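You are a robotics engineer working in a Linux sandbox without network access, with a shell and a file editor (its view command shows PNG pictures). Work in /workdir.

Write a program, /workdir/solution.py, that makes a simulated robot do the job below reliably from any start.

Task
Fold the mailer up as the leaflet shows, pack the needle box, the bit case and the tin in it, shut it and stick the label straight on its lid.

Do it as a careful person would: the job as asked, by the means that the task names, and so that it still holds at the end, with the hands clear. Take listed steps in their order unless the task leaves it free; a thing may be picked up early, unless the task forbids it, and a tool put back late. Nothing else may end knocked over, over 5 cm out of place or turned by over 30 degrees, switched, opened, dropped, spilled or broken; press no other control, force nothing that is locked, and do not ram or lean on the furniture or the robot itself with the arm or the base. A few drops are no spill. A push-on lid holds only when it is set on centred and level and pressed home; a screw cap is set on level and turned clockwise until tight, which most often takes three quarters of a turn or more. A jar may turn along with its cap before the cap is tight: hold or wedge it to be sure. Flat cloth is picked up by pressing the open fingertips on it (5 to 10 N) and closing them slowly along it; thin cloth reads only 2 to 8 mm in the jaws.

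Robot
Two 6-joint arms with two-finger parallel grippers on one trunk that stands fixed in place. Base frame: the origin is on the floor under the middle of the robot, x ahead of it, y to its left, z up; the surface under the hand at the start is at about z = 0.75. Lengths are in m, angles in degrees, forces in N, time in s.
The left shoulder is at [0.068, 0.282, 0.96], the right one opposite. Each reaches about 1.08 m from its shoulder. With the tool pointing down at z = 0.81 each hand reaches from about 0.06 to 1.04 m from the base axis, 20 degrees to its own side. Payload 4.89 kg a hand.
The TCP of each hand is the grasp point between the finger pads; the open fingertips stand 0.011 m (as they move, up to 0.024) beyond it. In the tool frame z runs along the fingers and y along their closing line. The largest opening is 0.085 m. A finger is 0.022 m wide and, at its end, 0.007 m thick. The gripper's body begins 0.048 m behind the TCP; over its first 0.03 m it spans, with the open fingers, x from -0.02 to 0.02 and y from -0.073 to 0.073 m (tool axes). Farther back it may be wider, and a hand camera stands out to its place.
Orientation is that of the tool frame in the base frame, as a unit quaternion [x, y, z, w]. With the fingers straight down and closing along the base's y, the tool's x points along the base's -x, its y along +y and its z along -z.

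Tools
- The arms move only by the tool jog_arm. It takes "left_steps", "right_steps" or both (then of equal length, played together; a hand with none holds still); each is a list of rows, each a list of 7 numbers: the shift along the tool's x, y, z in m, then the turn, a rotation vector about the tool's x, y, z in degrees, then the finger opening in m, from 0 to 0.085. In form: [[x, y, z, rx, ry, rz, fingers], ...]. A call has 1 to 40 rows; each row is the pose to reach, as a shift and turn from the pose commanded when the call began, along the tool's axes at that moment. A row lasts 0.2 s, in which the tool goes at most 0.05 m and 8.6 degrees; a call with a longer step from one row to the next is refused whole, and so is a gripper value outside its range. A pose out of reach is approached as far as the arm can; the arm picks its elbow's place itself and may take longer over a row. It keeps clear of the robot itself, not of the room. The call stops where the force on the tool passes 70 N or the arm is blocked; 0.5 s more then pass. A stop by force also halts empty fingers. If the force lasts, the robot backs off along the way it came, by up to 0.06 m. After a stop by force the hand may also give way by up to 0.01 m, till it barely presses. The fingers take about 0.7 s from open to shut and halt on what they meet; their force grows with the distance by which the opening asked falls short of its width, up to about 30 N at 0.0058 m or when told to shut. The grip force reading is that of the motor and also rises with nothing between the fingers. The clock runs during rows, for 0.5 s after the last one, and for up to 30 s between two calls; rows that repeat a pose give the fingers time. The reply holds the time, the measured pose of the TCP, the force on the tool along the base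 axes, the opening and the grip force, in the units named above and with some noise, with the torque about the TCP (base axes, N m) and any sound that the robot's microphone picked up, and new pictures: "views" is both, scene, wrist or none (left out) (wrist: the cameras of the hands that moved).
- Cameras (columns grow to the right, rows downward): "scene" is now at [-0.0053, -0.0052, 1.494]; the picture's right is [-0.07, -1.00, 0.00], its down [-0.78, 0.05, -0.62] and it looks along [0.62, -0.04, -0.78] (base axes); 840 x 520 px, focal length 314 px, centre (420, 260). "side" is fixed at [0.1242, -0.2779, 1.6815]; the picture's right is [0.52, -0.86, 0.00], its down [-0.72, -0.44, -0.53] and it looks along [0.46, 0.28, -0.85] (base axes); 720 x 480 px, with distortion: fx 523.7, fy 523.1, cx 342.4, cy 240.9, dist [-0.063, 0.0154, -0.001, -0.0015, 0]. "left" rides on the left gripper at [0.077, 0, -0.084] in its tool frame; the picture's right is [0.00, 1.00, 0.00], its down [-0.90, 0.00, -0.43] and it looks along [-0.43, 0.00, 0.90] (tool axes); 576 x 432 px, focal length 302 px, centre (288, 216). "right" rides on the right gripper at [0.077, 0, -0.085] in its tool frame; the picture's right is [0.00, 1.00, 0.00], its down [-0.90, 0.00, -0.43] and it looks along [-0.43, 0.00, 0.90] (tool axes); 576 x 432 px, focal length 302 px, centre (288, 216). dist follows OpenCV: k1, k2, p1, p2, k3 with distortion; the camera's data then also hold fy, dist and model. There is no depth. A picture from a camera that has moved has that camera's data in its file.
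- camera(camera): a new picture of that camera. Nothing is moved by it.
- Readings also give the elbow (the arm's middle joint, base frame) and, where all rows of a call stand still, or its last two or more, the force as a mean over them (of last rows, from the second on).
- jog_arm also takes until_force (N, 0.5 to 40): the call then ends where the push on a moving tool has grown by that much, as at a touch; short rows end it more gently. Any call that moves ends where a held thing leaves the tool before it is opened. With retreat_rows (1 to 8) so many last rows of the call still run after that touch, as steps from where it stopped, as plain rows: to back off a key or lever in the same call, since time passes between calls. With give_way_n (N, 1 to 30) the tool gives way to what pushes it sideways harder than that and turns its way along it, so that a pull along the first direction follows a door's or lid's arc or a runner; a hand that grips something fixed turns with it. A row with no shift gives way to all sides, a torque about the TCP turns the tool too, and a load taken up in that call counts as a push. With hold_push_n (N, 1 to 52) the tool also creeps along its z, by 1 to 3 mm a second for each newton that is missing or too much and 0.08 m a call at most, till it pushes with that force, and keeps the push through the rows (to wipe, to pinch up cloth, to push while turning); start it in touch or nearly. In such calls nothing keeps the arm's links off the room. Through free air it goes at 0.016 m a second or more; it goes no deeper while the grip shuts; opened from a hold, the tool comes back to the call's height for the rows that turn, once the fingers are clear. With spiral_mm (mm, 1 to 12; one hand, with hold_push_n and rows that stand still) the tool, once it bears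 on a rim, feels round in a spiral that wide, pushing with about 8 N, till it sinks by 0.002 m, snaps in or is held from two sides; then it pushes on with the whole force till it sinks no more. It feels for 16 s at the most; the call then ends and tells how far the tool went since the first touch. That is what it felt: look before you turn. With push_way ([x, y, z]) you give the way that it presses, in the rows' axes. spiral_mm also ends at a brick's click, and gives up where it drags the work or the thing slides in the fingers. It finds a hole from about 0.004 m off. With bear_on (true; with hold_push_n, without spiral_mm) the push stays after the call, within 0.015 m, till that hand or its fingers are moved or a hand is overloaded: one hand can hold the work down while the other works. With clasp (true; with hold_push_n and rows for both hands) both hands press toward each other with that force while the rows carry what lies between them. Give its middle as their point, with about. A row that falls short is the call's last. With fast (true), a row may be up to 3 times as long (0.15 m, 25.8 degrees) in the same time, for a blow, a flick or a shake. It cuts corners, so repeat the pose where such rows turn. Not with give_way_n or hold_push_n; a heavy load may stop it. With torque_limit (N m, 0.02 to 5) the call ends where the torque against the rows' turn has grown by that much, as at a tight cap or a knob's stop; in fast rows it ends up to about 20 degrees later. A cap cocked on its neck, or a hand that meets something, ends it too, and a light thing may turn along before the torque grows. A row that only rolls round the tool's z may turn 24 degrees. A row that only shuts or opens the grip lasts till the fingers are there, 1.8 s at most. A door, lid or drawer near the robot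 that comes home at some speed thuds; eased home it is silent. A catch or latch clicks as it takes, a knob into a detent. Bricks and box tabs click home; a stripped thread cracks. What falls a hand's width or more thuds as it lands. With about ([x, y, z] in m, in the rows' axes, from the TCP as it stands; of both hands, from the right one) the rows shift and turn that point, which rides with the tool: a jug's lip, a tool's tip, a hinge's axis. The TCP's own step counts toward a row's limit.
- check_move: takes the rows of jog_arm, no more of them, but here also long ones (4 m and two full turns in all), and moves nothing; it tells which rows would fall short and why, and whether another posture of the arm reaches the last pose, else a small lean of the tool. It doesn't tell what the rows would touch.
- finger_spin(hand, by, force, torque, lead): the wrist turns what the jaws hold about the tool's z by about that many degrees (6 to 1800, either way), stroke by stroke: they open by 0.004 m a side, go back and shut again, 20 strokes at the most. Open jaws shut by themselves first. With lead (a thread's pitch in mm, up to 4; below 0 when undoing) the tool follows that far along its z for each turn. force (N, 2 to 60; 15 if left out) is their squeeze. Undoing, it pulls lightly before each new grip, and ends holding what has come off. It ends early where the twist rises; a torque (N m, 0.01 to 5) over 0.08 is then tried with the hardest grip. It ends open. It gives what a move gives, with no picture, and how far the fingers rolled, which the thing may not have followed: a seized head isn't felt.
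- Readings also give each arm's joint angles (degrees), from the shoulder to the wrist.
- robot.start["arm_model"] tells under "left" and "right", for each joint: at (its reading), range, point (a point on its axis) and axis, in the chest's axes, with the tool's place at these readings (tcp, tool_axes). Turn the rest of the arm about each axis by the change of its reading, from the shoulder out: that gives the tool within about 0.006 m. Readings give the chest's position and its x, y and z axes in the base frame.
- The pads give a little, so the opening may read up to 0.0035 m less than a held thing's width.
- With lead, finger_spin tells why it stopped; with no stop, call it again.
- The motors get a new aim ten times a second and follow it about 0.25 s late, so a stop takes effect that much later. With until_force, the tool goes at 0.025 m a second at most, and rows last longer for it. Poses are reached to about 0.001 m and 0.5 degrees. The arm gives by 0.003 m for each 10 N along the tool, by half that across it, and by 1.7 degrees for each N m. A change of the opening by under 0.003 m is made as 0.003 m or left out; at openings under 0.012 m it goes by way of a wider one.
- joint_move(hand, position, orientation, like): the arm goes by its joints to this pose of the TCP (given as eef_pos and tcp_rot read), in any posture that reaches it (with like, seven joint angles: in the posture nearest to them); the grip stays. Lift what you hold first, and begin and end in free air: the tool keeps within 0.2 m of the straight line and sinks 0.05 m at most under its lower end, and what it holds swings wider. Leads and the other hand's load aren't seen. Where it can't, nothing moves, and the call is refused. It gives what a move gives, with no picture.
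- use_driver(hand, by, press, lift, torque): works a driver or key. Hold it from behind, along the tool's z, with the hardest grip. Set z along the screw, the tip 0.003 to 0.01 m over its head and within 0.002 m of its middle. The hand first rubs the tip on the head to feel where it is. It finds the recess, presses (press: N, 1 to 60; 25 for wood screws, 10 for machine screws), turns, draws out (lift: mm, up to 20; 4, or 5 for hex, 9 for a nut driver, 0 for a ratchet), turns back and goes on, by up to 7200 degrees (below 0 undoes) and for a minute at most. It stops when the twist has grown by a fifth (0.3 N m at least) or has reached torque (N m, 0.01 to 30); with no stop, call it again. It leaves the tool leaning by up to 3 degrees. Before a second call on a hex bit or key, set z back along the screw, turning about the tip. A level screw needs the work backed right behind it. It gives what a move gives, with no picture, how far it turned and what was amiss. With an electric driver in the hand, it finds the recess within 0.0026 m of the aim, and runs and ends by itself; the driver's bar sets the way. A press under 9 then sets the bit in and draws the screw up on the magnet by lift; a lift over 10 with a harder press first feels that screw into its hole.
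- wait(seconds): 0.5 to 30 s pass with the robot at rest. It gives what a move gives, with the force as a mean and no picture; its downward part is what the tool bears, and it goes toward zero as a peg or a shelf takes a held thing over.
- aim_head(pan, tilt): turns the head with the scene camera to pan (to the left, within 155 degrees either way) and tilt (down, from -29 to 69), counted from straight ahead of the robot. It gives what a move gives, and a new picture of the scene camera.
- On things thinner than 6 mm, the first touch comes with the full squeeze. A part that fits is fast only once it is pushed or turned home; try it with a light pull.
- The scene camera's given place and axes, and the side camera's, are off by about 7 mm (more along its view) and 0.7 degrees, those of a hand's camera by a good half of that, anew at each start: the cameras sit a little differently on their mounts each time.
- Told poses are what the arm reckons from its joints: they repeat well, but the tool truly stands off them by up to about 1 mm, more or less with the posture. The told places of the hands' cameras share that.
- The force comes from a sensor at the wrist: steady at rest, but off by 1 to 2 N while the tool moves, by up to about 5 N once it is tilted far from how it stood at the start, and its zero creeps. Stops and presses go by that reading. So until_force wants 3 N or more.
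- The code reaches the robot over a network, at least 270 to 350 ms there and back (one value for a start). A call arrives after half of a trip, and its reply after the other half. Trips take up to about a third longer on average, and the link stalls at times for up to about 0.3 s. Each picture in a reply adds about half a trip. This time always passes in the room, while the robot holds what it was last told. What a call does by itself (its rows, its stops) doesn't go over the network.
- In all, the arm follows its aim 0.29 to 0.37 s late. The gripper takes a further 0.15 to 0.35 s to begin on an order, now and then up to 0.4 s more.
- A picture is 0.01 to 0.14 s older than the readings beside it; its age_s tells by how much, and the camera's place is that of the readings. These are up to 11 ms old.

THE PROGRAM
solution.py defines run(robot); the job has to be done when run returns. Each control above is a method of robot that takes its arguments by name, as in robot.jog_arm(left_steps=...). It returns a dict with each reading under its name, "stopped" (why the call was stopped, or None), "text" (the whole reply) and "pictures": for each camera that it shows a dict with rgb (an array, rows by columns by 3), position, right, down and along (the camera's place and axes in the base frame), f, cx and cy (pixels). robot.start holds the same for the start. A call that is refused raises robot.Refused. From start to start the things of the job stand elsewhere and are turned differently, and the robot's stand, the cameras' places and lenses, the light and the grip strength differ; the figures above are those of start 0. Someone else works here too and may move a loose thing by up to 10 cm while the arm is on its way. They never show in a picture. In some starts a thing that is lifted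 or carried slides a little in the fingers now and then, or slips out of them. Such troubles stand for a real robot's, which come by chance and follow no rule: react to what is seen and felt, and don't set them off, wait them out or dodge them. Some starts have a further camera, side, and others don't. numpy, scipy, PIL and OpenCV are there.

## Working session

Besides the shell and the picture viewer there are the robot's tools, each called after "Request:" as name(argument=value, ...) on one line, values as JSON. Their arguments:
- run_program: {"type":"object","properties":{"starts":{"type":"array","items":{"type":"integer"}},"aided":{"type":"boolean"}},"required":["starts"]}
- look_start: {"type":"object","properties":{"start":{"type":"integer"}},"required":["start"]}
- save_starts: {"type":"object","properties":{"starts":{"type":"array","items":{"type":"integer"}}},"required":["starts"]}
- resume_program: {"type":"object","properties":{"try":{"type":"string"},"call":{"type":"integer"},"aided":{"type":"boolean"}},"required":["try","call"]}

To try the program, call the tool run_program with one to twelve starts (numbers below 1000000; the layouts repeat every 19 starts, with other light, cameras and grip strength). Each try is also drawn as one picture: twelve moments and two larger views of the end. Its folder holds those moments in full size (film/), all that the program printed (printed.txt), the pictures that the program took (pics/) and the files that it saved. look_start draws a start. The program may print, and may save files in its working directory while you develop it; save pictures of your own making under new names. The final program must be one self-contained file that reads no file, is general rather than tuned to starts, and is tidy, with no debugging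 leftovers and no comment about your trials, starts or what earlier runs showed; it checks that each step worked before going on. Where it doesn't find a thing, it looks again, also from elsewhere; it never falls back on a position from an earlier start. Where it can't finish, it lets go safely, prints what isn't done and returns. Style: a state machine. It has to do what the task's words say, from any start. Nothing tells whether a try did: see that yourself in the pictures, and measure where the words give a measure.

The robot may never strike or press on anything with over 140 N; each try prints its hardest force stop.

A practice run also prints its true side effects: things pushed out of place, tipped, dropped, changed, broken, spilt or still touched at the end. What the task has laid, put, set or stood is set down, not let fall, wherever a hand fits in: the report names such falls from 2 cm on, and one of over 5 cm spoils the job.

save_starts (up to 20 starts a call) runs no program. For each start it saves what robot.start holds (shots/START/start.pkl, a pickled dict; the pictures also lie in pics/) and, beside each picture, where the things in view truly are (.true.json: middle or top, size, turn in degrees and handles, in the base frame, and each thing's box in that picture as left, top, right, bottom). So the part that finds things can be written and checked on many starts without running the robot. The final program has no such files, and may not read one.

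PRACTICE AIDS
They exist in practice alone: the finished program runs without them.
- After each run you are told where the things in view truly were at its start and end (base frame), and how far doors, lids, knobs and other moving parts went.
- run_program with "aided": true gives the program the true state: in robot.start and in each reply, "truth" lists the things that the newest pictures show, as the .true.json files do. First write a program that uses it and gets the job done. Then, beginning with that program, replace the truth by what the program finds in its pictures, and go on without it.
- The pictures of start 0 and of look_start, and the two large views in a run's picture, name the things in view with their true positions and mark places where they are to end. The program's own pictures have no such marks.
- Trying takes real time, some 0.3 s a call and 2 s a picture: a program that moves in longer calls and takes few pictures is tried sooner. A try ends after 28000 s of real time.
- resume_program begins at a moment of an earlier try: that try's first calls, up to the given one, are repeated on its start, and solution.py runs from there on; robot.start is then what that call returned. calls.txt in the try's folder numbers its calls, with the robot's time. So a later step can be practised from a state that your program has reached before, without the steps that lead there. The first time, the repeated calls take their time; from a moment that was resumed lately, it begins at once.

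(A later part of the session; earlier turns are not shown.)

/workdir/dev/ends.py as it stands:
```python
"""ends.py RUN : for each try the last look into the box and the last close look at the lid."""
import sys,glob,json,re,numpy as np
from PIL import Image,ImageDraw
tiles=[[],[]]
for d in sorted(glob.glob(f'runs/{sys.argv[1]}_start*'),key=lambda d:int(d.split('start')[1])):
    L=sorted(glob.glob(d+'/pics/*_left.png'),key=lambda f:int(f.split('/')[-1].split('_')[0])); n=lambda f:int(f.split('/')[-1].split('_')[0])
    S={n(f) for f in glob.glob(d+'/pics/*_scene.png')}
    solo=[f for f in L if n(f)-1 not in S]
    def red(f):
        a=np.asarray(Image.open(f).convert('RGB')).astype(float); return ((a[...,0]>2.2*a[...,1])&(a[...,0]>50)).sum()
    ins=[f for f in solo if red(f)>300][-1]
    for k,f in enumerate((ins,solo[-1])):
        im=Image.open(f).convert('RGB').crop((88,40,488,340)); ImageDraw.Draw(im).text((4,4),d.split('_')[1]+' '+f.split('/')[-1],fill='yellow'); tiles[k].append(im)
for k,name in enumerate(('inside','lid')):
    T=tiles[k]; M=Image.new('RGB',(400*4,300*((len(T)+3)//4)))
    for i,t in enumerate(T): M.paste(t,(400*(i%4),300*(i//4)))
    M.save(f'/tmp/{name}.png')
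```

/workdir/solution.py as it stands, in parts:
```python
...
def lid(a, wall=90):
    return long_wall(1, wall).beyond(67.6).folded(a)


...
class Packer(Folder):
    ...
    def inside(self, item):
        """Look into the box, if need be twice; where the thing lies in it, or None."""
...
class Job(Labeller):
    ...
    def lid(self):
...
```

View /tmp/m.png

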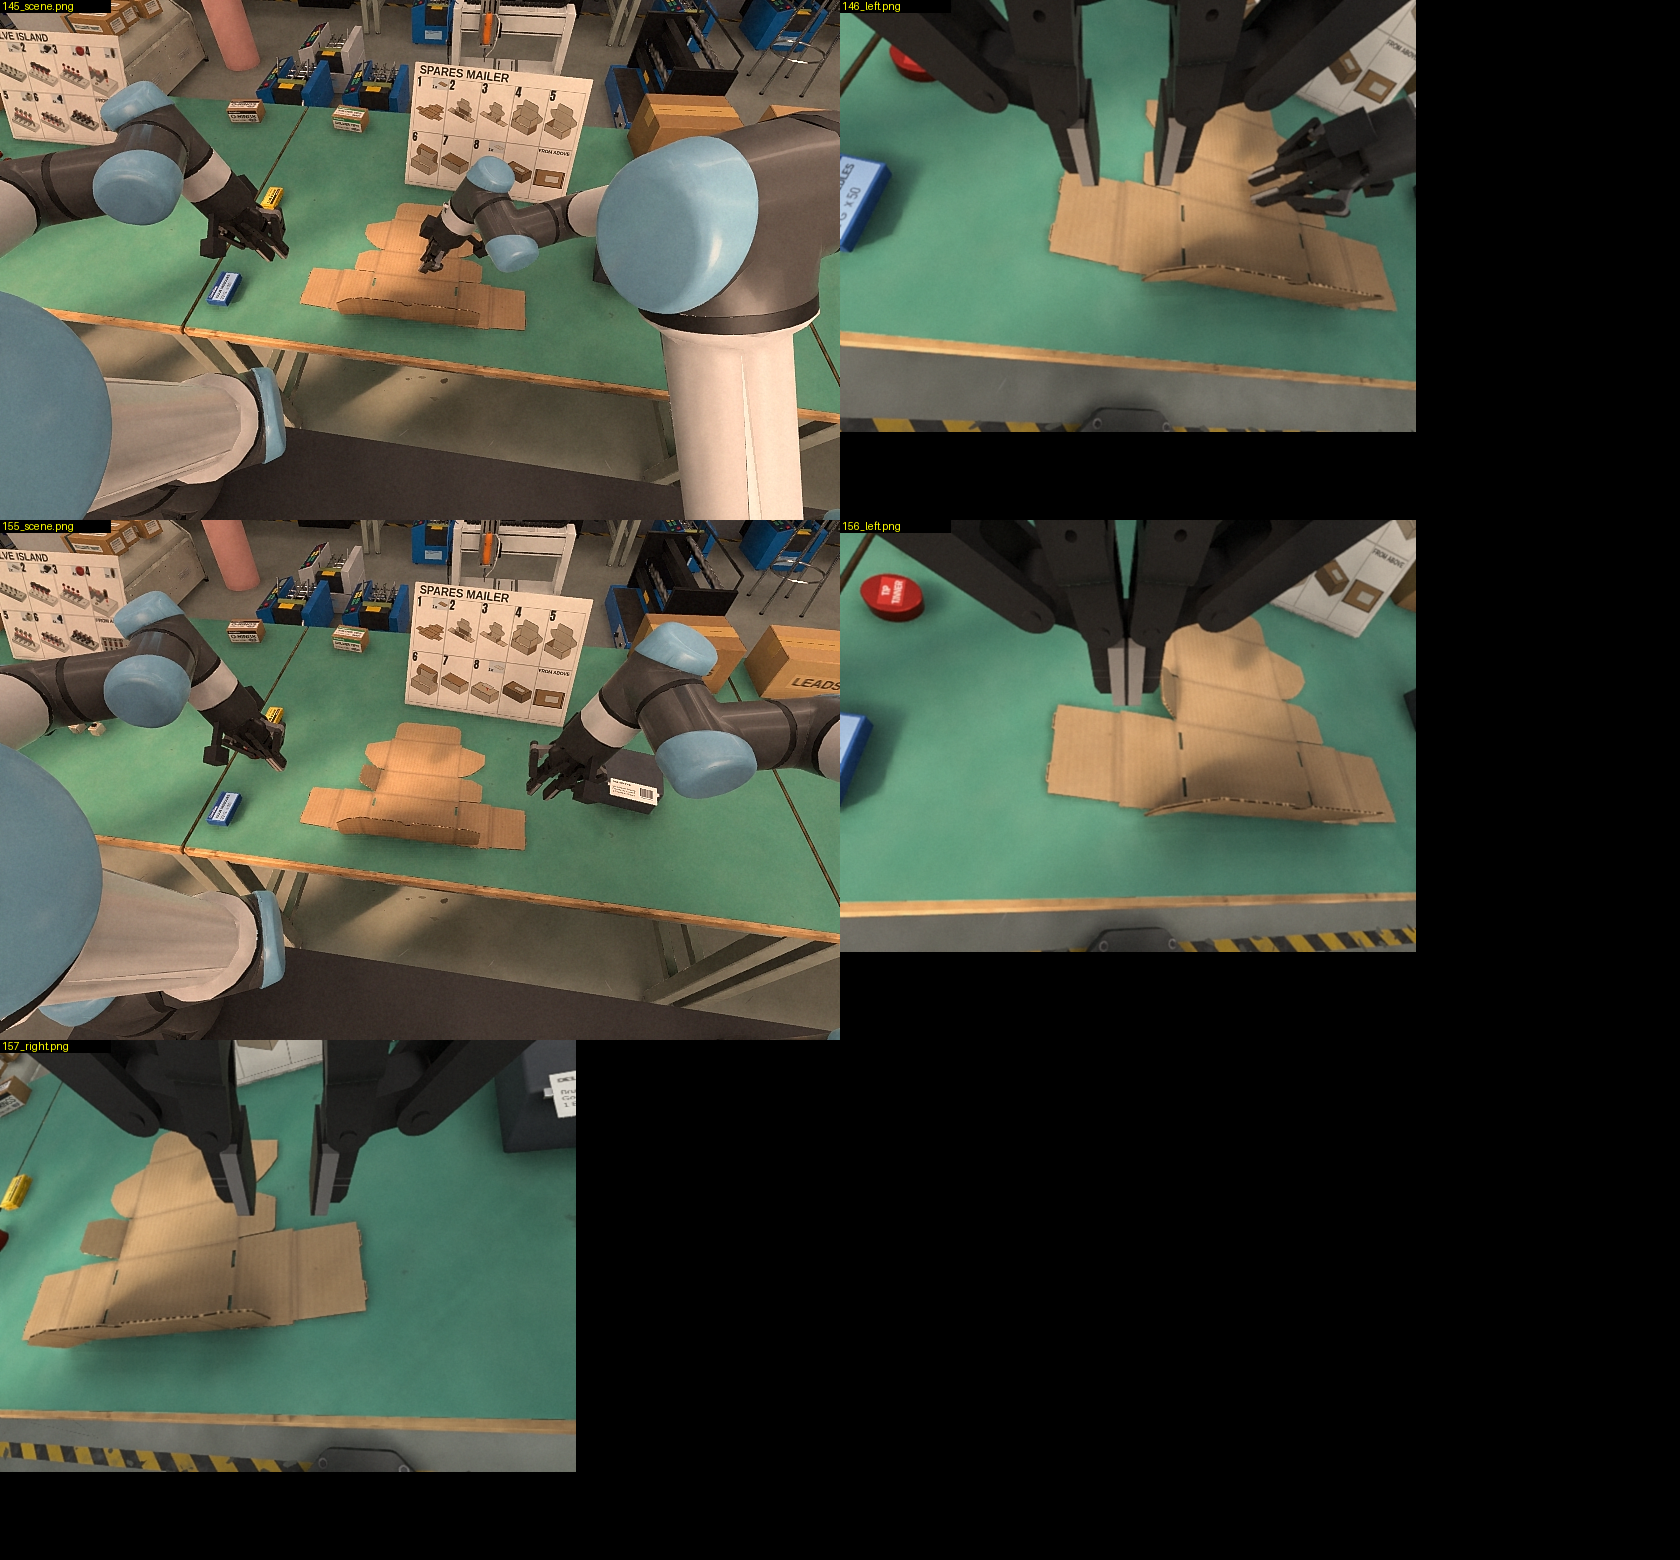

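```bash
cd /workdir
md5sum solution.py
```

```text
865c99aac861edd6612d9a7c9b565697  solution.py
```

Request:
run_program(starts=[50,51,52,53,54,55,56,57,58,59,60,61])

```text
start 50: the program ran to its end; ended at 1046 s after 499 calls; force stops 0; side effects: none; picture: runs/039_start50/film.png
truly, at the start (base frame, m): mailer middle [0.521, 0.069, 0.752], turned -82.0 degrees; needle box middle [0.41, 0.445, 0.759], turned -46.0 degrees; mailer inside top [0.525, 0.07, 0.753], turned -82.0 degrees; bit case middle [0.696, 0.316, 0.758], turned -15.0 degrees; tin middle [0.658, 0.397, 0.758], turned 58.0 degrees; label middle [0.633, -0.272, 0.826], turned -91.0 degrees; mailer right wall top middle [0.545, -0.099, 0.752], turned to -0.0 degrees (shut 90.0, open 0.0); mailer right outer wall middle [0.54, -0.062, 0.752], turned to 0.0 degrees (shut 90.0, open 0.0); mailer right inner wall middle [0.551, -0.135, 0.752], turned to -0.0 degrees (shut 90.0, open 0.0); mailer right back ear middle [0.624, -0.036, 0.752], turned to -0.0 degrees (shut 90.0, open 0.0); mailer right front ear middle [0.452, -0.061, 0.752], turned to 0.0 degrees (shut 90.0, open 0.0); mailer left inner wall middle [0.491, 0.273, 0.752], turned to -0.0 degrees (shut 90.0, open 0.0); mailer right lid wing middle [0.709, -0.017, 0.751], turned to 0.0 degrees (shut 90.0, open 0.0); mailer back wall middle [0.608, 0.082, 0.752], turned to 0.0 degrees (shut 90.0, open 0.0); mailer front wall middle [0.434, 0.056, 0.752], turned to -0.0 degrees (shut 90.0, open 0.0); label feeder middle [0.694, -0.273, 0.787], turned -91.0 degrees
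truly, at the end (base frame, m): mailer middle [0.481, 0.106, 0.751], turned -89.0 degrees; needle box middle [0.481, 0.16, 0.762], turned 1.0 degrees; mailer inside top [0.485, 0.106, 0.753], turned -89.0 degrees; bit case middle [0.485, 0.046, 0.761], turned 3.0 degrees; tin middle [0.479, 0.101, 0.761], turned 57.0 degrees; label middle [0.481, 0.086, 0.819], turned -89.0 degrees; mailer left wall top middle [0.479, 0.201, 0.82], turned to 88.3 degrees (shut 90.0, open 0.0); mailer right wall top middle [0.482, 0.011, 0.82], turned to 86.6 degrees (shut 90.0, open 0.0); mailer left front ear middle [0.449, 0.201, 0.784], turned to 89.5 degrees (shut 90.0, open 0.0); mailer left outer wall middle [0.479, 0.205, 0.786], turned to 89.6 degrees (shut 90.0, open 0.0); mailer right front ear middle [0.452, 0.01, 0.784], turned to 89.5 degrees (shut 90.0, open 0.0); mailer right outer wall middle [0.482, 0.008, 0.786], turned to 89.6 degrees (shut 90.0, open 0.0); mailer left lid wing middle [0.481, 0.192, 0.792], turned to 93.4 degrees (shut 90.0, open 0.0); mailer left inner wall middle [0.479, 0.197, 0.786], turned to 91.1 degrees (shut 90.0, open 0.0); mailer right inner wall middle [0.482, 0.015, 0.786], turned to 92.8 degrees (shut 90.0, open 0.0); mailer right lid wing middle [0.484, 0.021, 0.792], turned to 94.2 degrees (shut 90.0, open 0.0)
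truly, parts that move: mailer right wall top turns from 90 (shut) to 0 (open) degrees: -0 at the start, -3 to 88.2 on the way, 86.6 at the end; mailer right outer wall turns from 90 (shut) to 0 (open) degrees: 0 at the start, -0.1 to 90.4 on the way, 89.6 at the end; mailer right inner wall turns from 90 (shut) to 0 (open) degrees: -0 at the start, -0 to 125.8 on the way, 92.8 at the end; mailer right back ear turns from 90 (shut) to 0 (open) degrees: -0 at the start, -13.2 to 158.9 on the way, 89.5 at the end; mailer right front ear turns from 90 (shut) to 0 (open) degrees: 0 at the start, -33 to 160.1 on the way, 89.5 at the end; mailer left inner wall turns from 90 (shut) to 0 (open) degrees: -0 at the start, -0 to 126.4 on the way, 91.1 at the end; mailer right lid wing turns from 90 (shut) to 0 (open) degrees: 0 at the start, 0 to 163.2 on the way, 94.2 at the end; mailer back wall turns from 90 (shut) to 0 (open) degrees: 0 at the start, -0.1 to 148.1 on the way, 91 at the end
The mailer is folded, packed, shut and labelled.

start 51: the program ran to its end; ended at 1040 s after 531 calls; force stops 0; side effects: none; picture: runs/039_start51/film.png
truly, at the start (base frame, m): mailer middle [0.49, -0.159, 0.752], turned -126.0 degrees; needle box middle [0.393, 0.087, 0.759], turned 7.0 degrees; mailer inside top [0.493, -0.162, 0.753], turned -126.0 degrees; bit case middle [0.557, 0.31, 0.758], turned -174.0 degrees; tin middle [0.641, 0.129, 0.758], turned 26.0 degrees; label middle [0.438, -0.462, 0.826], turned -98.0 degrees; mailer right lid wing middle [0.564, -0.353, 0.751], turned to 0.0 degrees (shut 90.0, open 0.0); mailer right back ear middle [0.489, -0.306, 0.752], turned to -0.0 degrees (shut 90.0, open 0.0); label feeder middle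 [0.498, -0.47, 0.787], turned -98.0 degrees; mailer lid middle [0.631, -0.263, 0.751], turned to 0.0 degrees (shut 90.0, open 0.0); mailer back wall middle [0.561, -0.211, 0.752], turned to 0.0 degrees (shut 90.0, open 0.0); mailer right outer wall middle [0.412, -0.266, 0.752], turned to 0.0 degrees (shut 90.0, open 0.0); mailer right wall top middle [0.389, -0.296, 0.752], turned to -0.0 degrees (shut 90.0, open 0.0); mailer tuck flap middle [0.697, -0.312, 0.751], turned to 0.0 degrees (shut 90.0, open 0.0); mailer right inner wall middle [0.368, -0.326, 0.752], turned to -0.0 degrees (shut 90.0, open 0.0); mailer left lid wing middle [0.697, -0.172, 0.751], turned to 0.0 degrees (shut 90.0, open 0.0)
truly, at the end (base frame, m): mailer middle [0.471, 0.122, 0.751], turned -92.0 degrees; needle box middle [0.475, 0.175, 0.762], turned -2.0 degrees; mailer inside top [0.475, 0.122, 0.753], turned -92.0 degrees; bit case middle [0.472, 0.065, 0.761], turned 180.0 degrees; tin middle [0.469, 0.119, 0.761], turned 26.0 degrees; label middle [0.453, -0.035, 0.75], turned 134.0 degrees; mailer left wall top middle [0.474, 0.217, 0.82], turned to 89.8 degrees (shut 90.0, open 0.0); mailer right wall top middle [0.468, 0.027, 0.82], turned to 85.3 degrees (shut 90.0, open 0.0); mailer left front ear middle [0.444, 0.218, 0.784], turned to 89.5 degrees (shut 90.0, open 0.0); mailer left outer wall middle [0.474, 0.221, 0.786], turned to 89.6 degrees (shut 90.0, open 0.0); mailer right front ear middle [0.437, 0.028, 0.784], turned to 89.7 degrees (shut 90.0, open 0.0); mailer right outer wall middle [0.468, 0.024, 0.786], turned to 89.6 degrees (shut 90.0, open 0.0); mailer left lid wing middle [0.476, 0.208, 0.792], turned to 92.5 degrees (shut 90.0, open 0.0); mailer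 left inner wall middle [0.474, 0.214, 0.786], turned to 89.6 degrees (shut 90.0, open 0.0); mailer right lid wing middle [0.47, 0.036, 0.792], turned to 92.4 degrees (shut 90.0, open 0.0); mailer right inner wall middle [0.468, 0.031, 0.787], turned to 94.0 degrees (shut 90.0, open 0.0)
truly, parts that move: mailer right lid wing turns from 90 (shut) to 0 (open) degrees: 0 at the start, 0 to 160.4 on the way, 92.4 at the end; mailer right back ear turns from 90 (shut) to 0 (open) degrees: -0 at the start, -13.1 to 157.3 on the way, 89.5 at the end; mailer lid turns from 90 (shut) to 0 (open) degrees: 0 at the start, -2.3 to 91.5 on the way, 91.5 at the end; mailer back wall turns from 90 (shut) to 0 (open) degrees: 0 at the start, -0.2 to 148.1 on the way, 91 at the end; mailer right outer wall turns from 90 (shut) to 0 (open) degrees: 0 at the start, -0.1 to 90.4 on the way, 89.6 at the end; mailer right wall top turns from 90 (shut) to 0 (open) degrees: -0 at the start, -3.1 to 87 on the way, 85.3 at the end; mailer tuck flap turns from 90 (shut) to 0 (open) degrees: 0 at the start, 0 to 109.9 on the way, 88.1 at the end; mailer right inner wall turns from 90 (shut) to 0 (open) degrees: -0 at the start, -0.1 to 127.3 on the way, 94 at the end
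Could not lay the label on the lid: the label is not on the lid
Could not lay the label on the lid: the label is not on the feeder
Could not lay the label on the lid: the label is not on the feeder
Could not lay the label on the lid: the label is not on the feeder
Could not lay the label on the lid: the label is not on the feeder
Could not lay the label on the lid: the label is not on the feeder
Not done: lay the label on the lid
Not done: press the label on

start 52: the program ran to its end; ended at 1012 s after 495 calls; force stops 0; side effects: none; picture: runs/039_start52/film.png
truly, at the start (base frame, m): mailer middle [0.672, -0.015, 0.752], turned -111.0 degrees; needle box middle [0.841, 0.312, 0.759], turned 75.0 degrees; mailer inside top [0.675, -0.016, 0.753], turned -111.0 degrees; bit case middle [0.828, 0.191, 0.758], turned 113.0 degrees; tin middle [0.656, 0.322, 0.758], turned 164.0 degrees; label middle [0.672, -0.418, 0.826], turned -75.0 degrees; label feeder middle [0.73, -0.402, 0.787], turned -75.0 degrees; mailer right back ear middle [0.71, -0.157, 0.752], turned to -0.0 degrees (shut 90.0, open 0.0); mailer right inner wall middle [0.597, -0.208, 0.752], turned to -0.0 degrees (shut 90.0, open 0.0); mailer right lid wing middle [0.794, -0.182, 0.751], turned to 0.0 degrees (shut 90.0, open 0.0); mailer right wall top middle [0.61, -0.173, 0.752], turned to -0.0 degrees (shut 90.0, open 0.0); mailer right outer wall middle [0.624, -0.139, 0.752], turned to 0.0 degrees (shut 90.0, open 0.0); mailer back wall middle [0.754, -0.047, 0.752], turned to 0.0 degrees (shut 90.0, open 0.0); mailer right front ear middle [0.548, -0.095, 0.752], turned to 0.0 degrees (shut 90.0, open 0.0); mailer lid middle [0.834, -0.078, 0.751], turned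 to 0.0 degrees (shut 90.0, open 0.0); mailer tuck flap middle [0.911, -0.108, 0.751], turned to 0.0 degrees (shut 90.0, open 0.0)
truly, at the end (base frame, m): mailer middle [0.664, 0.124, 0.751], turned -94.0 degrees; needle box middle [0.668, 0.177, 0.762], turned -4.0 degrees; mailer inside top [0.668, 0.124, 0.753], turned -94.0 degrees; bit case middle [0.665, 0.065, 0.761], turned 176.0 degrees; tin middle [0.665, 0.119, 0.761], turned 163.0 degrees; label middle [0.663, 0.104, 0.819], turned -94.0 degrees; mailer left wall top middle [0.671, 0.219, 0.82], turned to 87.7 degrees (shut 90.0, open 0.0); mailer right wall top middle [0.657, 0.029, 0.82], turned to 84.1 degrees (shut 90.0, open 0.0); mailer left front ear middle [0.641, 0.221, 0.784], turned to 89.5 degrees (shut 90.0, open 0.0); mailer left outer wall middle [0.671, 0.222, 0.786], turned to 89.6 degrees (shut 90.0, open 0.0); mailer right front ear middle [0.627, 0.031, 0.784], turned to 89.7 degrees (shut 90.0, open 0.0); mailer right outer wall middle [0.657, 0.026, 0.786], turned to 89.6 degrees (shut 90.0, open 0.0); mailer left lid wing middle [0.672, 0.209, 0.792], turned to 93.1 degrees (shut 90.0, open 0.0); mailer left inner wall middle [0.671, 0.215, 0.786], turned to 91.7 degrees (shut 90.0, open 0.0); mailer right lid wing middle [0.66, 0.038, 0.792], turned to 93.1 degrees (shut 90.0, open 0.0); mailer right inner wall middle [0.658, 0.033, 0.787], turned to 95.2 degrees (shut 90.0, open 0.0)
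truly, parts that move: mailer right back ear turns from 90 (shut) to 0 (open) degrees: -0 at the start, -13.1 to 157.7 on the way, 89.5 at the end; mailer right inner wall turns from 90 (shut) to 0 (open) degrees: -0 at the start, -0 to 126.5 on the way, 95.2 at the end; mailer right lid wing turns from 90 (shut) to 0 (open) degrees: 0 at the start, 0 to 160.1 on the way, 93.1 at the end; mailer right wall top turns from 90 (shut) to 0 (open) degrees: -0 at the start, -3.1 to 85.8 on the way, 84.1 at the end; mailer right outer wall turns from 90 (shut) to 0 (open) degrees: 0 at the start, -0.1 to 90.4 on the way, 89.6 at the end; mailer back wall turns from 90 (shut) to 0 (open) degrees: 0 at the start, -0.1 to 147.9 on the way, 91 at the end; mailer right front ear turns from 90 (shut) to 0 (open) degrees: 0 at the start, -33.8 to 161.5 on the way, 89.7 at the end; mailer lid turns from 90 (shut) to 0 (open) degrees: 0 at the start, -2.6 to 91.5 on the way, 91.5 at the end
The mailer is folded, packed, shut and labelled.

start 53: the program ran to its end; ended at 1096 s after 534 calls; force stops 0; side effects: none; picture: runs/039_start53/film.png
truly, at the start (base frame, m): mailer middle [0.632, -0.062, 0.752], turned -87.0 degrees; needle box middle [0.61, 0.32, 0.759], turned -118.0 degrees; mailer inside top [0.636, -0.061, 0.753], turned -87.0 degrees; bit case middle [0.772, 0.245, 0.758], turned 95.0 degrees; tin middle [0.741, 0.143, 0.758], turned 146.0 degrees; label middle [0.805, -0.351, 0.826], turned -92.0 degrees; mailer right front ear middle [0.553, -0.185, 0.752], turned to 0.0 degrees (shut 90.0, open 0.0); mailer right outer wall middle [0.641, -0.194, 0.752], turned to 0.0 degrees (shut 90.0, open 0.0); mailer right wall top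 middle [0.643, -0.231, 0.752], turned to -0.0 degrees (shut 90.0, open 0.0); mailer right inner wall middle [0.645, -0.268, 0.752], turned to -0.0 degrees (shut 90.0, open 0.0); mailer left inner wall middle [0.62, 0.145, 0.752], turned to -0.0 degrees (shut 90.0, open 0.0); mailer front wall middle [0.545, -0.067, 0.752], turned to -0.0 degrees (shut 90.0, open 0.0); mailer right back ear middle [0.726, -0.175, 0.752], turned to -0.0 degrees (shut 90.0, open 0.0); mailer left wall top middle [0.622, 0.108, 0.752], turned to -0.0 degrees (shut 90.0, open 0.0); mailer left outer wall middle [0.624, 0.071, 0.752], turned to 0.0 degrees (shut 90.0, open 0.0); mailer back wall middle [0.72, -0.056, 0.752], turned to 0.0 degrees (shut 90.0, open 0.0)
truly, at the end (base frame, m): mailer middle [0.619, 0.122, 0.751], turned -94.0 degrees; needle box middle [0.626, 0.175, 0.762], turned 177.0 degrees; mailer inside top [0.623, 0.122, 0.753], turned -94.0 degrees; bit case middle [0.617, 0.065, 0.761], turned 175.0 degrees; tin middle [0.616, 0.118, 0.761], turned 142.0 degrees; label middle [0.618, 0.104, 0.819], turned -93.0 degrees; mailer left wall top middle [0.625, 0.217, 0.82], turned to 86.9 degrees (shut 90.0, open 0.0); mailer right wall top middle [0.612, 0.027, 0.82], turned to 81.9 degrees (shut 90.0, open 0.0); mailer left front ear middle [0.595, 0.219, 0.784], turned to 89.5 degrees (shut 90.0, open 0.0); mailer left outer wall middle [0.625, 0.221, 0.786], turned to 89.6 degrees (shut 90.0, open 0.0); mailer right front ear middle [0.582, 0.03, 0.784], turned to 89.7 degrees (shut 90.0, open 0.0); mailer right outer wall middle [0.612, 0.024, 0.786], turned to 89.7 degrees (shut 90.0, open 0.0); mailer left lid wing middle [0.626, 0.208, 0.792], turned to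 93.4 degrees (shut 90.0, open 0.0); mailer left inner wall middle [0.625, 0.214, 0.786], turned to 92.5 degrees (shut 90.0, open 0.0); mailer right inner wall middle [0.613, 0.031, 0.787], turned to 97.4 degrees (shut 90.0, open 0.0); mailer right lid wing middle [0.615, 0.037, 0.792], turned to 93.2 degrees (shut 90.0, open 0.0)
truly, parts that move: mailer right front ear turns from 90 (shut) to 0 (open) degrees: 0 at the start, -33.5 to 161.5 on the way, 89.7 at the end; mailer right outer wall turns from 90 (shut) to 0 (open) degrees: 0 at the start, -0.1 to 90.4 on the way, 89.7 at the end; mailer right wall top turns from 90 (shut) to 0 (open) degrees: -0 at the start, -3 to 83.4 on the way, 81.9 at the end; mailer right inner wall turns from 90 (shut) to 0 (open) degrees: -0 at the start, -0 to 128.4 on the way, 97.4 at the end; mailer left inner wall turns from 90 (shut) to 0 (open) degrees: -0 at the start, -0 to 128.2 on the way, 92.5 at the end; mailer front wall turns from 90 (shut) to 0 (open) degrees: -0 at the start, -0 to 148.3 on the way, 89.4 at the end; mailer right back ear turns from 90 (shut) to 0 (open) degrees: -0 at the start, -13.2 to 157 on the way, 89.5 at the end; mailer left wall top turns from 90 (shut) to 0 (open) degrees: -0 at the start, -2.9 to 89.3 on the way, 86.9 at the end
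Could not pack the bit case: stopped in row 6 (left hand): the held thing left the tool; the commanded pose is now the measured one
The mailer is folded, packed, shut and labelled.

start 54: the program ran to its end; ended at 1007 s after 508 calls; force stops 1, the hardest at 70 N; side effects: none; picture: runs/039_start54/film.png
truly, at the start (base frame, m): mailer middle [0.54, -0.085, 0.752], turned -95.0 degrees; needle box middle [0.489, 0.248, 0.759], turned -67.0 degrees; mailer inside top [0.544, -0.085, 0.753], turned -95.0 degrees; bit case middle [0.656, 0.175, 0.758], turned 102.0 degrees; tin middle [0.678, 0.311, 0.758], turned 72.0 degrees; label middle [0.654, -0.323, 0.826], turned -89.0 degrees; label feeder middle [0.715, -0.322, 0.787], turned -89.0 degrees; mailer right back ear middle [0.616, -0.211, 0.752], turned to -0.0 degrees (shut 90.0, open 0.0); mailer right lid wing middle [0.704, -0.212, 0.751], turned to 0.0 degrees (shut 90.0, open 0.0); mailer right outer wall middle [0.528, -0.217, 0.752], turned to 0.0 degrees (shut 90.0, open 0.0); mailer back wall middle [0.628, -0.093, 0.752], turned to 0.0 degrees (shut 90.0, open 0.0); mailer lid middle [0.714, -0.1, 0.751], turned to 0.0 degrees (shut 90.0, open 0.0); mailer right wall top middle [0.525, -0.254, 0.752], turned to -0.0 degrees (shut 90.0, open 0.0); mailer right inner wall middle [0.522, -0.291, 0.752], turned to -0.0 degrees (shut 90.0, open 0.0); mailer tuck flap middle [0.796, -0.107, 0.751], turned to 0.0 degrees (shut 90.0, open 0.0); mailer left inner wall middle [0.558, 0.121, 0.752], turned to -0.0 degrees (shut 90.0, open 0.0)
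truly, at the end (base frame, m): mailer middle [0.521, 0.111, 0.751], turned -87.0 degrees; needle box middle [0.518, 0.163, 0.762], turned 3.0 degrees; mailer inside top [0.525, 0.111, 0.753], turned -87.0 degrees; bit case middle [0.53, 0.053, 0.761], turned -174.0 degrees; tin middle [0.522, 0.105, 0.761], turned 75.0 degrees; label middle [0.519, 0.092, 0.819], turned -86.0 degrees; mailer left wall top middle [0.516, 0.206, 0.82], turned to 87.5 degrees (shut 90.0, open 0.0); mailer right wall top middle [0.525, 0.016, 0.82], turned to 86.5 degrees (shut 90.0, open 0.0); mailer left front ear middle [0.486, 0.205, 0.784], turned to 89.5 degrees (shut 90.0, open 0.0); mailer right front ear middle [0.495, 0.015, 0.784], turned to 89.8 degrees (shut 90.0, open 0.0); mailer left outer wall middle [0.516, 0.21, 0.786], turned to 89.6 degrees (shut 90.0, open 0.0); mailer right outer wall middle [0.525, 0.013, 0.786], turned to 89.6 degrees (shut 90.0, open 0.0); mailer left lid wing middle [0.518, 0.196, 0.792], turned to 93.9 degrees (shut 90.0, open 0.0); mailer right lid wing middle [0.527, 0.025, 0.792], turned to 92.1 degrees (shut 90.0, open 0.0); mailer left inner wall middle [0.516, 0.202, 0.786], turned to 91.9 degrees (shut 90.0, open 0.0); mailer right inner wall middle [0.525, 0.02, 0.786], turned to 92.9 degrees (shut 90.0, open 0.0)
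truly, parts that move: mailer right back ear turns from 90 (shut) to 0 (open) degrees: -0 at the start, -13.2 to 158.2 on the way, 89.5 at the end; mailer right lid wing turns from 90 (shut) to 0 (open) degrees: 0 at the start, 0 to 160.6 on the way, 92.1 at the end; mailer right outer wall turns from 90 (shut) to 0 (open) degrees: 0 at the start, -0.1 to 90.4 on the way, 89.6 at the end; mailer back wall turns from 90 (shut) to 0 (open) degrees: 0 at the start, -0.1 to 148.3 on the way, 91 at the end; mailer lid turns from 90 (shut) to 0 (open) degrees: 0 at the start, -2.4 to 91.5 on the way, 91.5 at the end; mailer right wall top turns from 90 (shut) to 0 (open) degrees: -0 at the start, -3.1 to 88.2 on the way, 86.5 at the end; mailer right inner wall turns from 90 (shut) to 0 (open) degrees: -0 at the start, -0 to 126.3 on the way, 92.9 at the end; mailer tuck flap turns from 90 (shut) to 0 (open) degrees: 0 at the start, 0 to 110.5 on the way, 88.1 at the end
Could not slide the blank to a free place: stopped in row 17 (right hand): the force on the tool passed its limit at 70 N (the readings are from after the stop); the commanded pose is now the measured one
The mailer is folded, packed, shut and labelled.

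start 55: the program ran to its end; ended at 1066 s after 515 calls; force stops 0; side effects: none; picture: runs/039_start55/film.png
truly, at the start (base frame, m): mailer middle [0.494, 0.116, 0.752], turned -78.0 degrees; needle box middle [0.751, 0.43, 0.759], turned -173.0 degrees; mailer inside top [0.498, 0.117, 0.753], turned -78.0 degrees; bit case middle [0.56, 0.533, 0.758], turned -155.0 degrees; tin middle [0.462, 0.463, 0.758], turned -170.0 degrees; label middle [0.594, -0.172, 0.826], turned -122.0 degrees; mailer right outer wall middle [0.522, -0.014, 0.752], turned to 0.0 degrees (shut 90.0, open 0.0); mailer right back ear middle [0.604, 0.018, 0.752], turned to -0.0 degrees (shut 90.0, open 0.0); mailer right wall top middle [0.53, -0.05, 0.752], turned to -0.0 degrees (shut 90.0, open 0.0); mailer right inner wall middle [0.537, -0.086, 0.752], turned to -0.0 degrees (shut 90.0, open 0.0); mailer right front ear middle [0.434, -0.018, 0.752], turned to 0.0 degrees (shut 90.0, open 0.0); mailer right lid wing middle [0.688, 0.043, 0.751], turned to 0.0 degrees (shut 90.0, open 0.0); mailer back wall middle [0.581, 0.134, 0.752], turned to 0.0 degrees (shut 90.0, open 0.0); label feeder middle [0.646, -0.204, 0.787], turned -122.0 degrees; mailer front wall middle [0.409, 0.098, 0.752], turned to -0.0 degrees (shut 90.0, open 0.0); mailer lid middle [0.665, 0.152, 0.751], turned to 0.0 degrees (shut 90.0, open 0.0)
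truly, at the end (base frame, m): mailer middle [0.519, 0.176, 0.751], turned -99.0 degrees; needle box middle [0.529, 0.23, 0.762], turned 171.0 degrees; mailer inside top [0.523, 0.176, 0.753], turned -99.0 degrees; bit case middle [0.511, 0.12, 0.761], turned 173.0 degrees; tin middle [0.517, 0.173, 0.761], turned 128.0 degrees; label middle [0.517, 0.157, 0.819], turned -98.0 degrees; mailer left wall top middle [0.533, 0.27, 0.82], turned to 88.7 degrees (shut 90.0, open 0.0); mailer right wall top middle [0.504, 0.082, 0.82], turned to 85.6 degrees (shut 90.0, open 0.0); mailer right front ear middle [0.474, 0.087, 0.784], turned to 89.7 degrees (shut 90.0, open 0.0); mailer left front ear middle [0.503, 0.275, 0.784], turned to 89.5 degrees (shut 90.0, open 0.0); mailer left outer wall middle [0.534, 0.274, 0.786], turned to 89.6 degrees (shut 90.0, open 0.0); mailer right outer wall middle [0.504, 0.079, 0.786], turned to 89.6 degrees (shut 90.0, open 0.0); mailer left lid wing middle [0.534, 0.26, 0.792], turned to 93.6 degrees (shut 90.0, open 0.0); mailer right lid wing middle [0.507, 0.091, 0.792], turned to 93.2 degrees (shut 90.0, open 0.0); mailer right inner wall middle [0.505, 0.086, 0.787], turned to 93.8 degrees (shut 90.0, open 0.0); mailer left inner wall middle [0.533, 0.267, 0.786], turned to 90.7 degrees (shut 90.0, open 0.0)
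truly, parts that move: mailer right outer wall turns from 90 (shut) to 0 (open) degrees: 0 at the start, -0.1 to 90.4 on the way, 89.6 at the end; mailer right back ear turns from 90 (shut) to 0 (open) degrees: -0 at the start, -13.1 to 157.6 on the way, 89.5 at the end; mailer right wall top turns from 90 (shut) to 0 (open) degrees: -0 at the start, -3.1 to 87.3 on the way, 85.6 at the end; mailer right inner wall turns from 90 (shut) to 0 (open) degrees: -0 at the start, -0 to 127.8 on the way, 93.8 at the end; mailer right front ear turns from 90 (shut) to 0 (open) degrees: 0 at the start, -33.9 to 162 on the way, 89.7 at the end; mailer right lid wing turns from 90 (shut) to 0 (open) degrees: 0 at the start, 0 to 161.5 on the way, 93.2 at the end; mailer back wall turns from 90 (shut) to 0 (open) degrees: 0 at the start, -0.2 to 147.9 on the way, 91 at the end; mailer front wall turns from 90 (shut) to 0 (open) degrees: -0 at the start, -0 to 148.2 on the way, 89.4 at the end
Could not pack the tin: stopped in row 7 (left hand): the held thing left the tool; the commanded pose is now the measured one
The mailer is folded, packed, shut and labelled.

start 56: the program ran to its end; ended at 1040 s after 501 calls; force stops 0; side effects: none; picture: runs/039_start56/film.png
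truly, at the start (base frame, m): mailer middle [0.627, -0.001, 0.752], turned -72.0 degrees; needle box middle [0.577, 0.328, 0.759], turned -3.0 degrees; mailer inside top [0.631, 0.0, 0.753], turned -72.0 degrees; bit case middle [0.691, 0.206, 0.758], turned -102.0 degrees; tin middle [0.806, 0.316, 0.758], turned 1.0 degrees; label middle [0.501, -0.318, 0.826], turned -118.0 degrees; mailer right front ear middle [0.581, -0.141, 0.752], turned to 0.0 degrees (shut 90.0, open 0.0); mailer front wall middle [0.544, -0.028, 0.752], turned to -0.0 degrees (shut 90.0, open 0.0); mailer right outer wall middle [0.668, -0.127, 0.752], turned to 0.0 degrees (shut 90.0, open 0.0); mailer right wall top middle [0.68, -0.163, 0.752], turned to -0.0 degrees (shut 90.0, open 0.0); mailer right inner wall middle [0.691, -0.198, 0.752], turned to -0.0 degrees (shut 90.0, open 0.0); label feeder middle [0.555, -0.347, 0.787], turned -118.0 degrees; mailer right back ear middle [0.746, -0.088, 0.752], turned to -0.0 degrees (shut 90.0, open 0.0); mailer left front ear middle [0.508, 0.085, 0.752], turned to 0.0 degrees (shut 90.0, open 0.0); mailer back wall middle [0.711, 0.026, 0.752], turned to 0.0 degrees (shut 90.0, open 0.0); mailer left outer wall middle [0.586, 0.125, 0.752], turned to 0.0 degrees (shut 90.0, open 0.0)
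truly, at the end (base frame, m): mailer middle [0.572, 0.109, 0.751], turned -94.0 degrees; needle box middle [0.575, 0.165, 0.762], turned -3.0 degrees; mailer inside top [0.576, 0.109, 0.753], turned -94.0 degrees; bit case middle [0.569, 0.05, 0.761], turned 176.0 degrees; tin middle [0.57, 0.106, 0.761], turned -3.0 degrees; label middle [0.571, 0.09, 0.819], turned -96.0 degrees; mailer right wall top middle [0.565, 0.014, 0.82], turned to 83.5 degrees (shut 90.0, open 0.0); mailer left wall top middle [0.579, 0.204, 0.82], turned to 87.8 degrees (shut 90.0, open 0.0); mailer right front ear middle [0.535, 0.016, 0.784], turned to 89.7 degrees (shut 90.0, open 0.0); mailer left front ear middle [0.549, 0.206, 0.784], turned to 89.5 degrees (shut 90.0, open 0.0); mailer right outer wall middle [0.565, 0.011, 0.786], turned to 89.6 degrees (shut 90.0, open 0.0); mailer left outer wall middle [0.579, 0.207, 0.786], turned to 89.6 degrees (shut 90.0, open 0.0); mailer right inner wall middle [0.565, 0.018, 0.787], turned to 95.9 degrees (shut 90.0, open 0.0); mailer right lid wing middle [0.568, 0.024, 0.792], turned to 94.1 degrees (shut 90.0, open 0.0); mailer left lid wing middle [0.58, 0.194, 0.792], turned to 93.1 degrees (shut 90.0, open 0.0); mailer left inner wall middle [0.579, 0.2, 0.786], turned to 91.6 degrees (shut 90.0, open 0.0)
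truly, parts that move: mailer right front ear turns from 90 (shut) to 0 (open) degrees: 0 at the start, -33.1 to 160.7 on the way, 89.7 at the end; mailer front wall turns from 90 (shut) to 0 (open) degrees: -0 at the start, -0 to 147.4 on the way, 89.3 at the end; mailer right outer wall turns from 90 (shut) to 0 (open) degrees: 0 at the start, -0.1 to 90.4 on the way, 89.6 at the end; mailer right wall top turns from 90 (shut) to 0 (open) degrees: -0 at the start, -3 to 85 on the way, 83.5 at the end; mailer right inner wall turns from 90 (shut) to 0 (open) degrees: -0 at the start, -0 to 126.1 on the way, 95.9 at the end; mailer right back ear turns from 90 (shut) to 0 (open) degrees: -0 at the start, -13 to 158.4 on the way, 89.5 at the end; mailer left front ear turns from 90 (shut) to 0 (open) degrees: 0 at the start, -26 to 160.1 on the way, 89.5 at the end; mailer back wall turns from 90 (shut) to 0 (open) degrees: 0 at the start, -0.2 to 147.9 on the way, 91 at the end
The mailer is folded, packed, shut and labelled.

start 57: the program ran to its end; ended at 1044 s after 522 calls; force stops 0; side effects: none; picture: runs/039_start57/film.png
truly, at the start (base frame, m): mailer middle [0.626, -0.102, 0.752], turned -77.0 degrees; needle box middle [0.702, 0.174, 0.759], turned -54.0 degrees; mailer inside top [0.63, -0.101, 0.753], turned -77.0 degrees; bit case middle [0.508, 0.332, 0.758], turned 22.0 degrees; tin middle [0.532, 0.216, 0.758], turned -138.0 degrees; label middle [0.501, -0.419, 0.826], turned -123.0 degrees; mailer right outer wall middle [0.655, -0.231, 0.752], turned to 0.0 degrees (shut 90.0, open 0.0); mailer right front ear middle [0.568, -0.237, 0.752], turned to 0.0 degrees (shut 90.0, open 0.0); mailer right wall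 top middle [0.664, -0.268, 0.752], turned to -0.0 degrees (shut 90.0, open 0.0); mailer right inner wall middle [0.672, -0.304, 0.752], turned to -0.0 degrees (shut 90.0, open 0.0); mailer front wall middle [0.541, -0.121, 0.752], turned to -0.0 degrees (shut 90.0, open 0.0); mailer right back ear middle [0.737, -0.199, 0.752], turned to -0.0 degrees (shut 90.0, open 0.0); mailer back wall middle [0.712, -0.083, 0.752], turned to 0.0 degrees (shut 90.0, open 0.0); mailer right lid wing middle [0.821, -0.173, 0.751], turned to 0.0 degrees (shut 90.0, open 0.0); label feeder middle [0.552, -0.453, 0.787], turned -123.0 degrees; mailer left front ear middle [0.516, -0.005, 0.752], turned to 0.0 degrees (shut 90.0, open 0.0)
truly, at the end (base frame, m): mailer middle [0.566, 0.122, 0.751], turned -94.0 degrees; needle box middle [0.574, 0.175, 0.762], turned -3.0 degrees; mailer inside top [0.57, 0.122, 0.753], turned -94.0 degrees; bit case middle [0.564, 0.064, 0.761], turned -5.0 degrees; tin middle [0.565, 0.117, 0.761], turned -143.0 degrees; label middle [0.564, 0.104, 0.819], turned -94.0 degrees; mailer left wall top middle [0.573, 0.217, 0.82], turned to 86.2 degrees (shut 90.0, open 0.0); mailer right wall top middle [0.559, 0.027, 0.82], turned to 84.5 degrees (shut 90.0, open 0.0); mailer left front ear middle [0.543, 0.219, 0.784], turned to 89.5 degrees (shut 90.0, open 0.0); mailer right front ear middle [0.529, 0.03, 0.784], turned to 89.6 degrees (shut 90.0, open 0.0); mailer left outer wall middle [0.573, 0.221, 0.786], turned to 89.6 degrees (shut 90.0, open 0.0); mailer right outer wall middle [0.559, 0.024, 0.786], turned to 89.6 degrees (shut 90.0, open 0.0); mailer left lid wing middle [0.574, 0.207, 0.792], turned to 93.6 degrees (shut 90.0, open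 0.0); mailer left inner wall middle [0.573, 0.213, 0.787], turned to 93.2 degrees (shut 90.0, open 0.0); mailer right inner wall middle [0.559, 0.031, 0.787], turned to 94.9 degrees (shut 90.0, open 0.0); mailer right lid wing middle [0.562, 0.037, 0.792], turned to 93.4 degrees (shut 90.0, open 0.0)
truly, parts that move: mailer right outer wall turns from 90 (shut) to 0 (open) degrees: 0 at the start, -0.1 to 90.4 on the way, 89.6 at the end; mailer right front ear turns from 90 (shut) to 0 (open) degrees: 0 at the start, -34.6 to 160.8 on the way, 89.6 at the end; mailer right wall top turns from 90 (shut) to 0 (open) degrees: -0 at the start, -3.1 to 86.3 on the way, 84.5 at the end; mailer right inner wall turns from 90 (shut) to 0 (open) degrees: -0 at the start, -0 to 126.7 on the way, 94.9 at the end; mailer front wall turns from 90 (shut) to 0 (open) degrees: -0 at the start, -0.1 to 148.2 on the way, 89.4 at the end; mailer right back ear turns from 90 (shut) to 0 (open) degrees: -0 at the start, -13.1 to 157.8 on the way, 89.5 at the end; mailer back wall turns from 90 (shut) to 0 (open) degrees: 0 at the start, -0.1 to 147.9 on the way, 91 at the end; mailer right lid wing turns from 90 (shut) to 0 (open) degrees: 0 at the start, 0 to 160.9 on the way, 93.4 at the end
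The mailer is folded, packed, shut and labelled.

start 58: the program ran to its end; ended at 1052 s after 493 calls; force stops 0; side effects: none; picture: runs/039_start58/film.png
truly, at the start (base frame, m): mailer middle [0.449, 0.074, 0.752], turned -94.0 degrees; needle box middle [0.446, 0.512, 0.759], turned 84.0 degrees; mailer inside top [0.453, 0.074, 0.753], turned -94.0 degrees; bit case middle [0.501, 0.411, 0.758], turned -122.0 degrees; tin middle [0.625, 0.321, 0.758], turned 17.0 degrees; label middle [0.529, -0.23, 0.826], turned -115.0 degrees; mailer right back ear middle [0.527, -0.051, 0.752], turned to -0.0 degrees (shut 90.0, open 0.0); mailer right lid wing middle [0.614, -0.05, 0.751], turned to 0.0 degrees (shut 90.0, open 0.0); mailer right outer wall middle [0.439, -0.058, 0.752], turned to 0.0 degrees (shut 90.0, open 0.0); mailer right wall top middle [0.437, -0.095, 0.752], turned to -0.0 degrees (shut 90.0, open 0.0); mailer right inner wall middle [0.434, -0.132, 0.752], turned to -0.0 degrees (shut 90.0, open 0.0); label feeder middle [0.584, -0.256, 0.787], turned -115.0 degrees; mailer back wall middle [0.537, 0.068, 0.752], turned to 0.0 degrees (shut 90.0, open 0.0); mailer lid middle [0.623, 0.062, 0.751], turned to 0.0 degrees (shut 90.0, open 0.0); mailer tuck flap middle [0.705, 0.056, 0.751], turned to 0.0 degrees (shut 90.0, open 0.0); mailer right front ear middle [0.354, -0.038, 0.752], turned to 0.0 degrees (shut 90.0, open 0.0)
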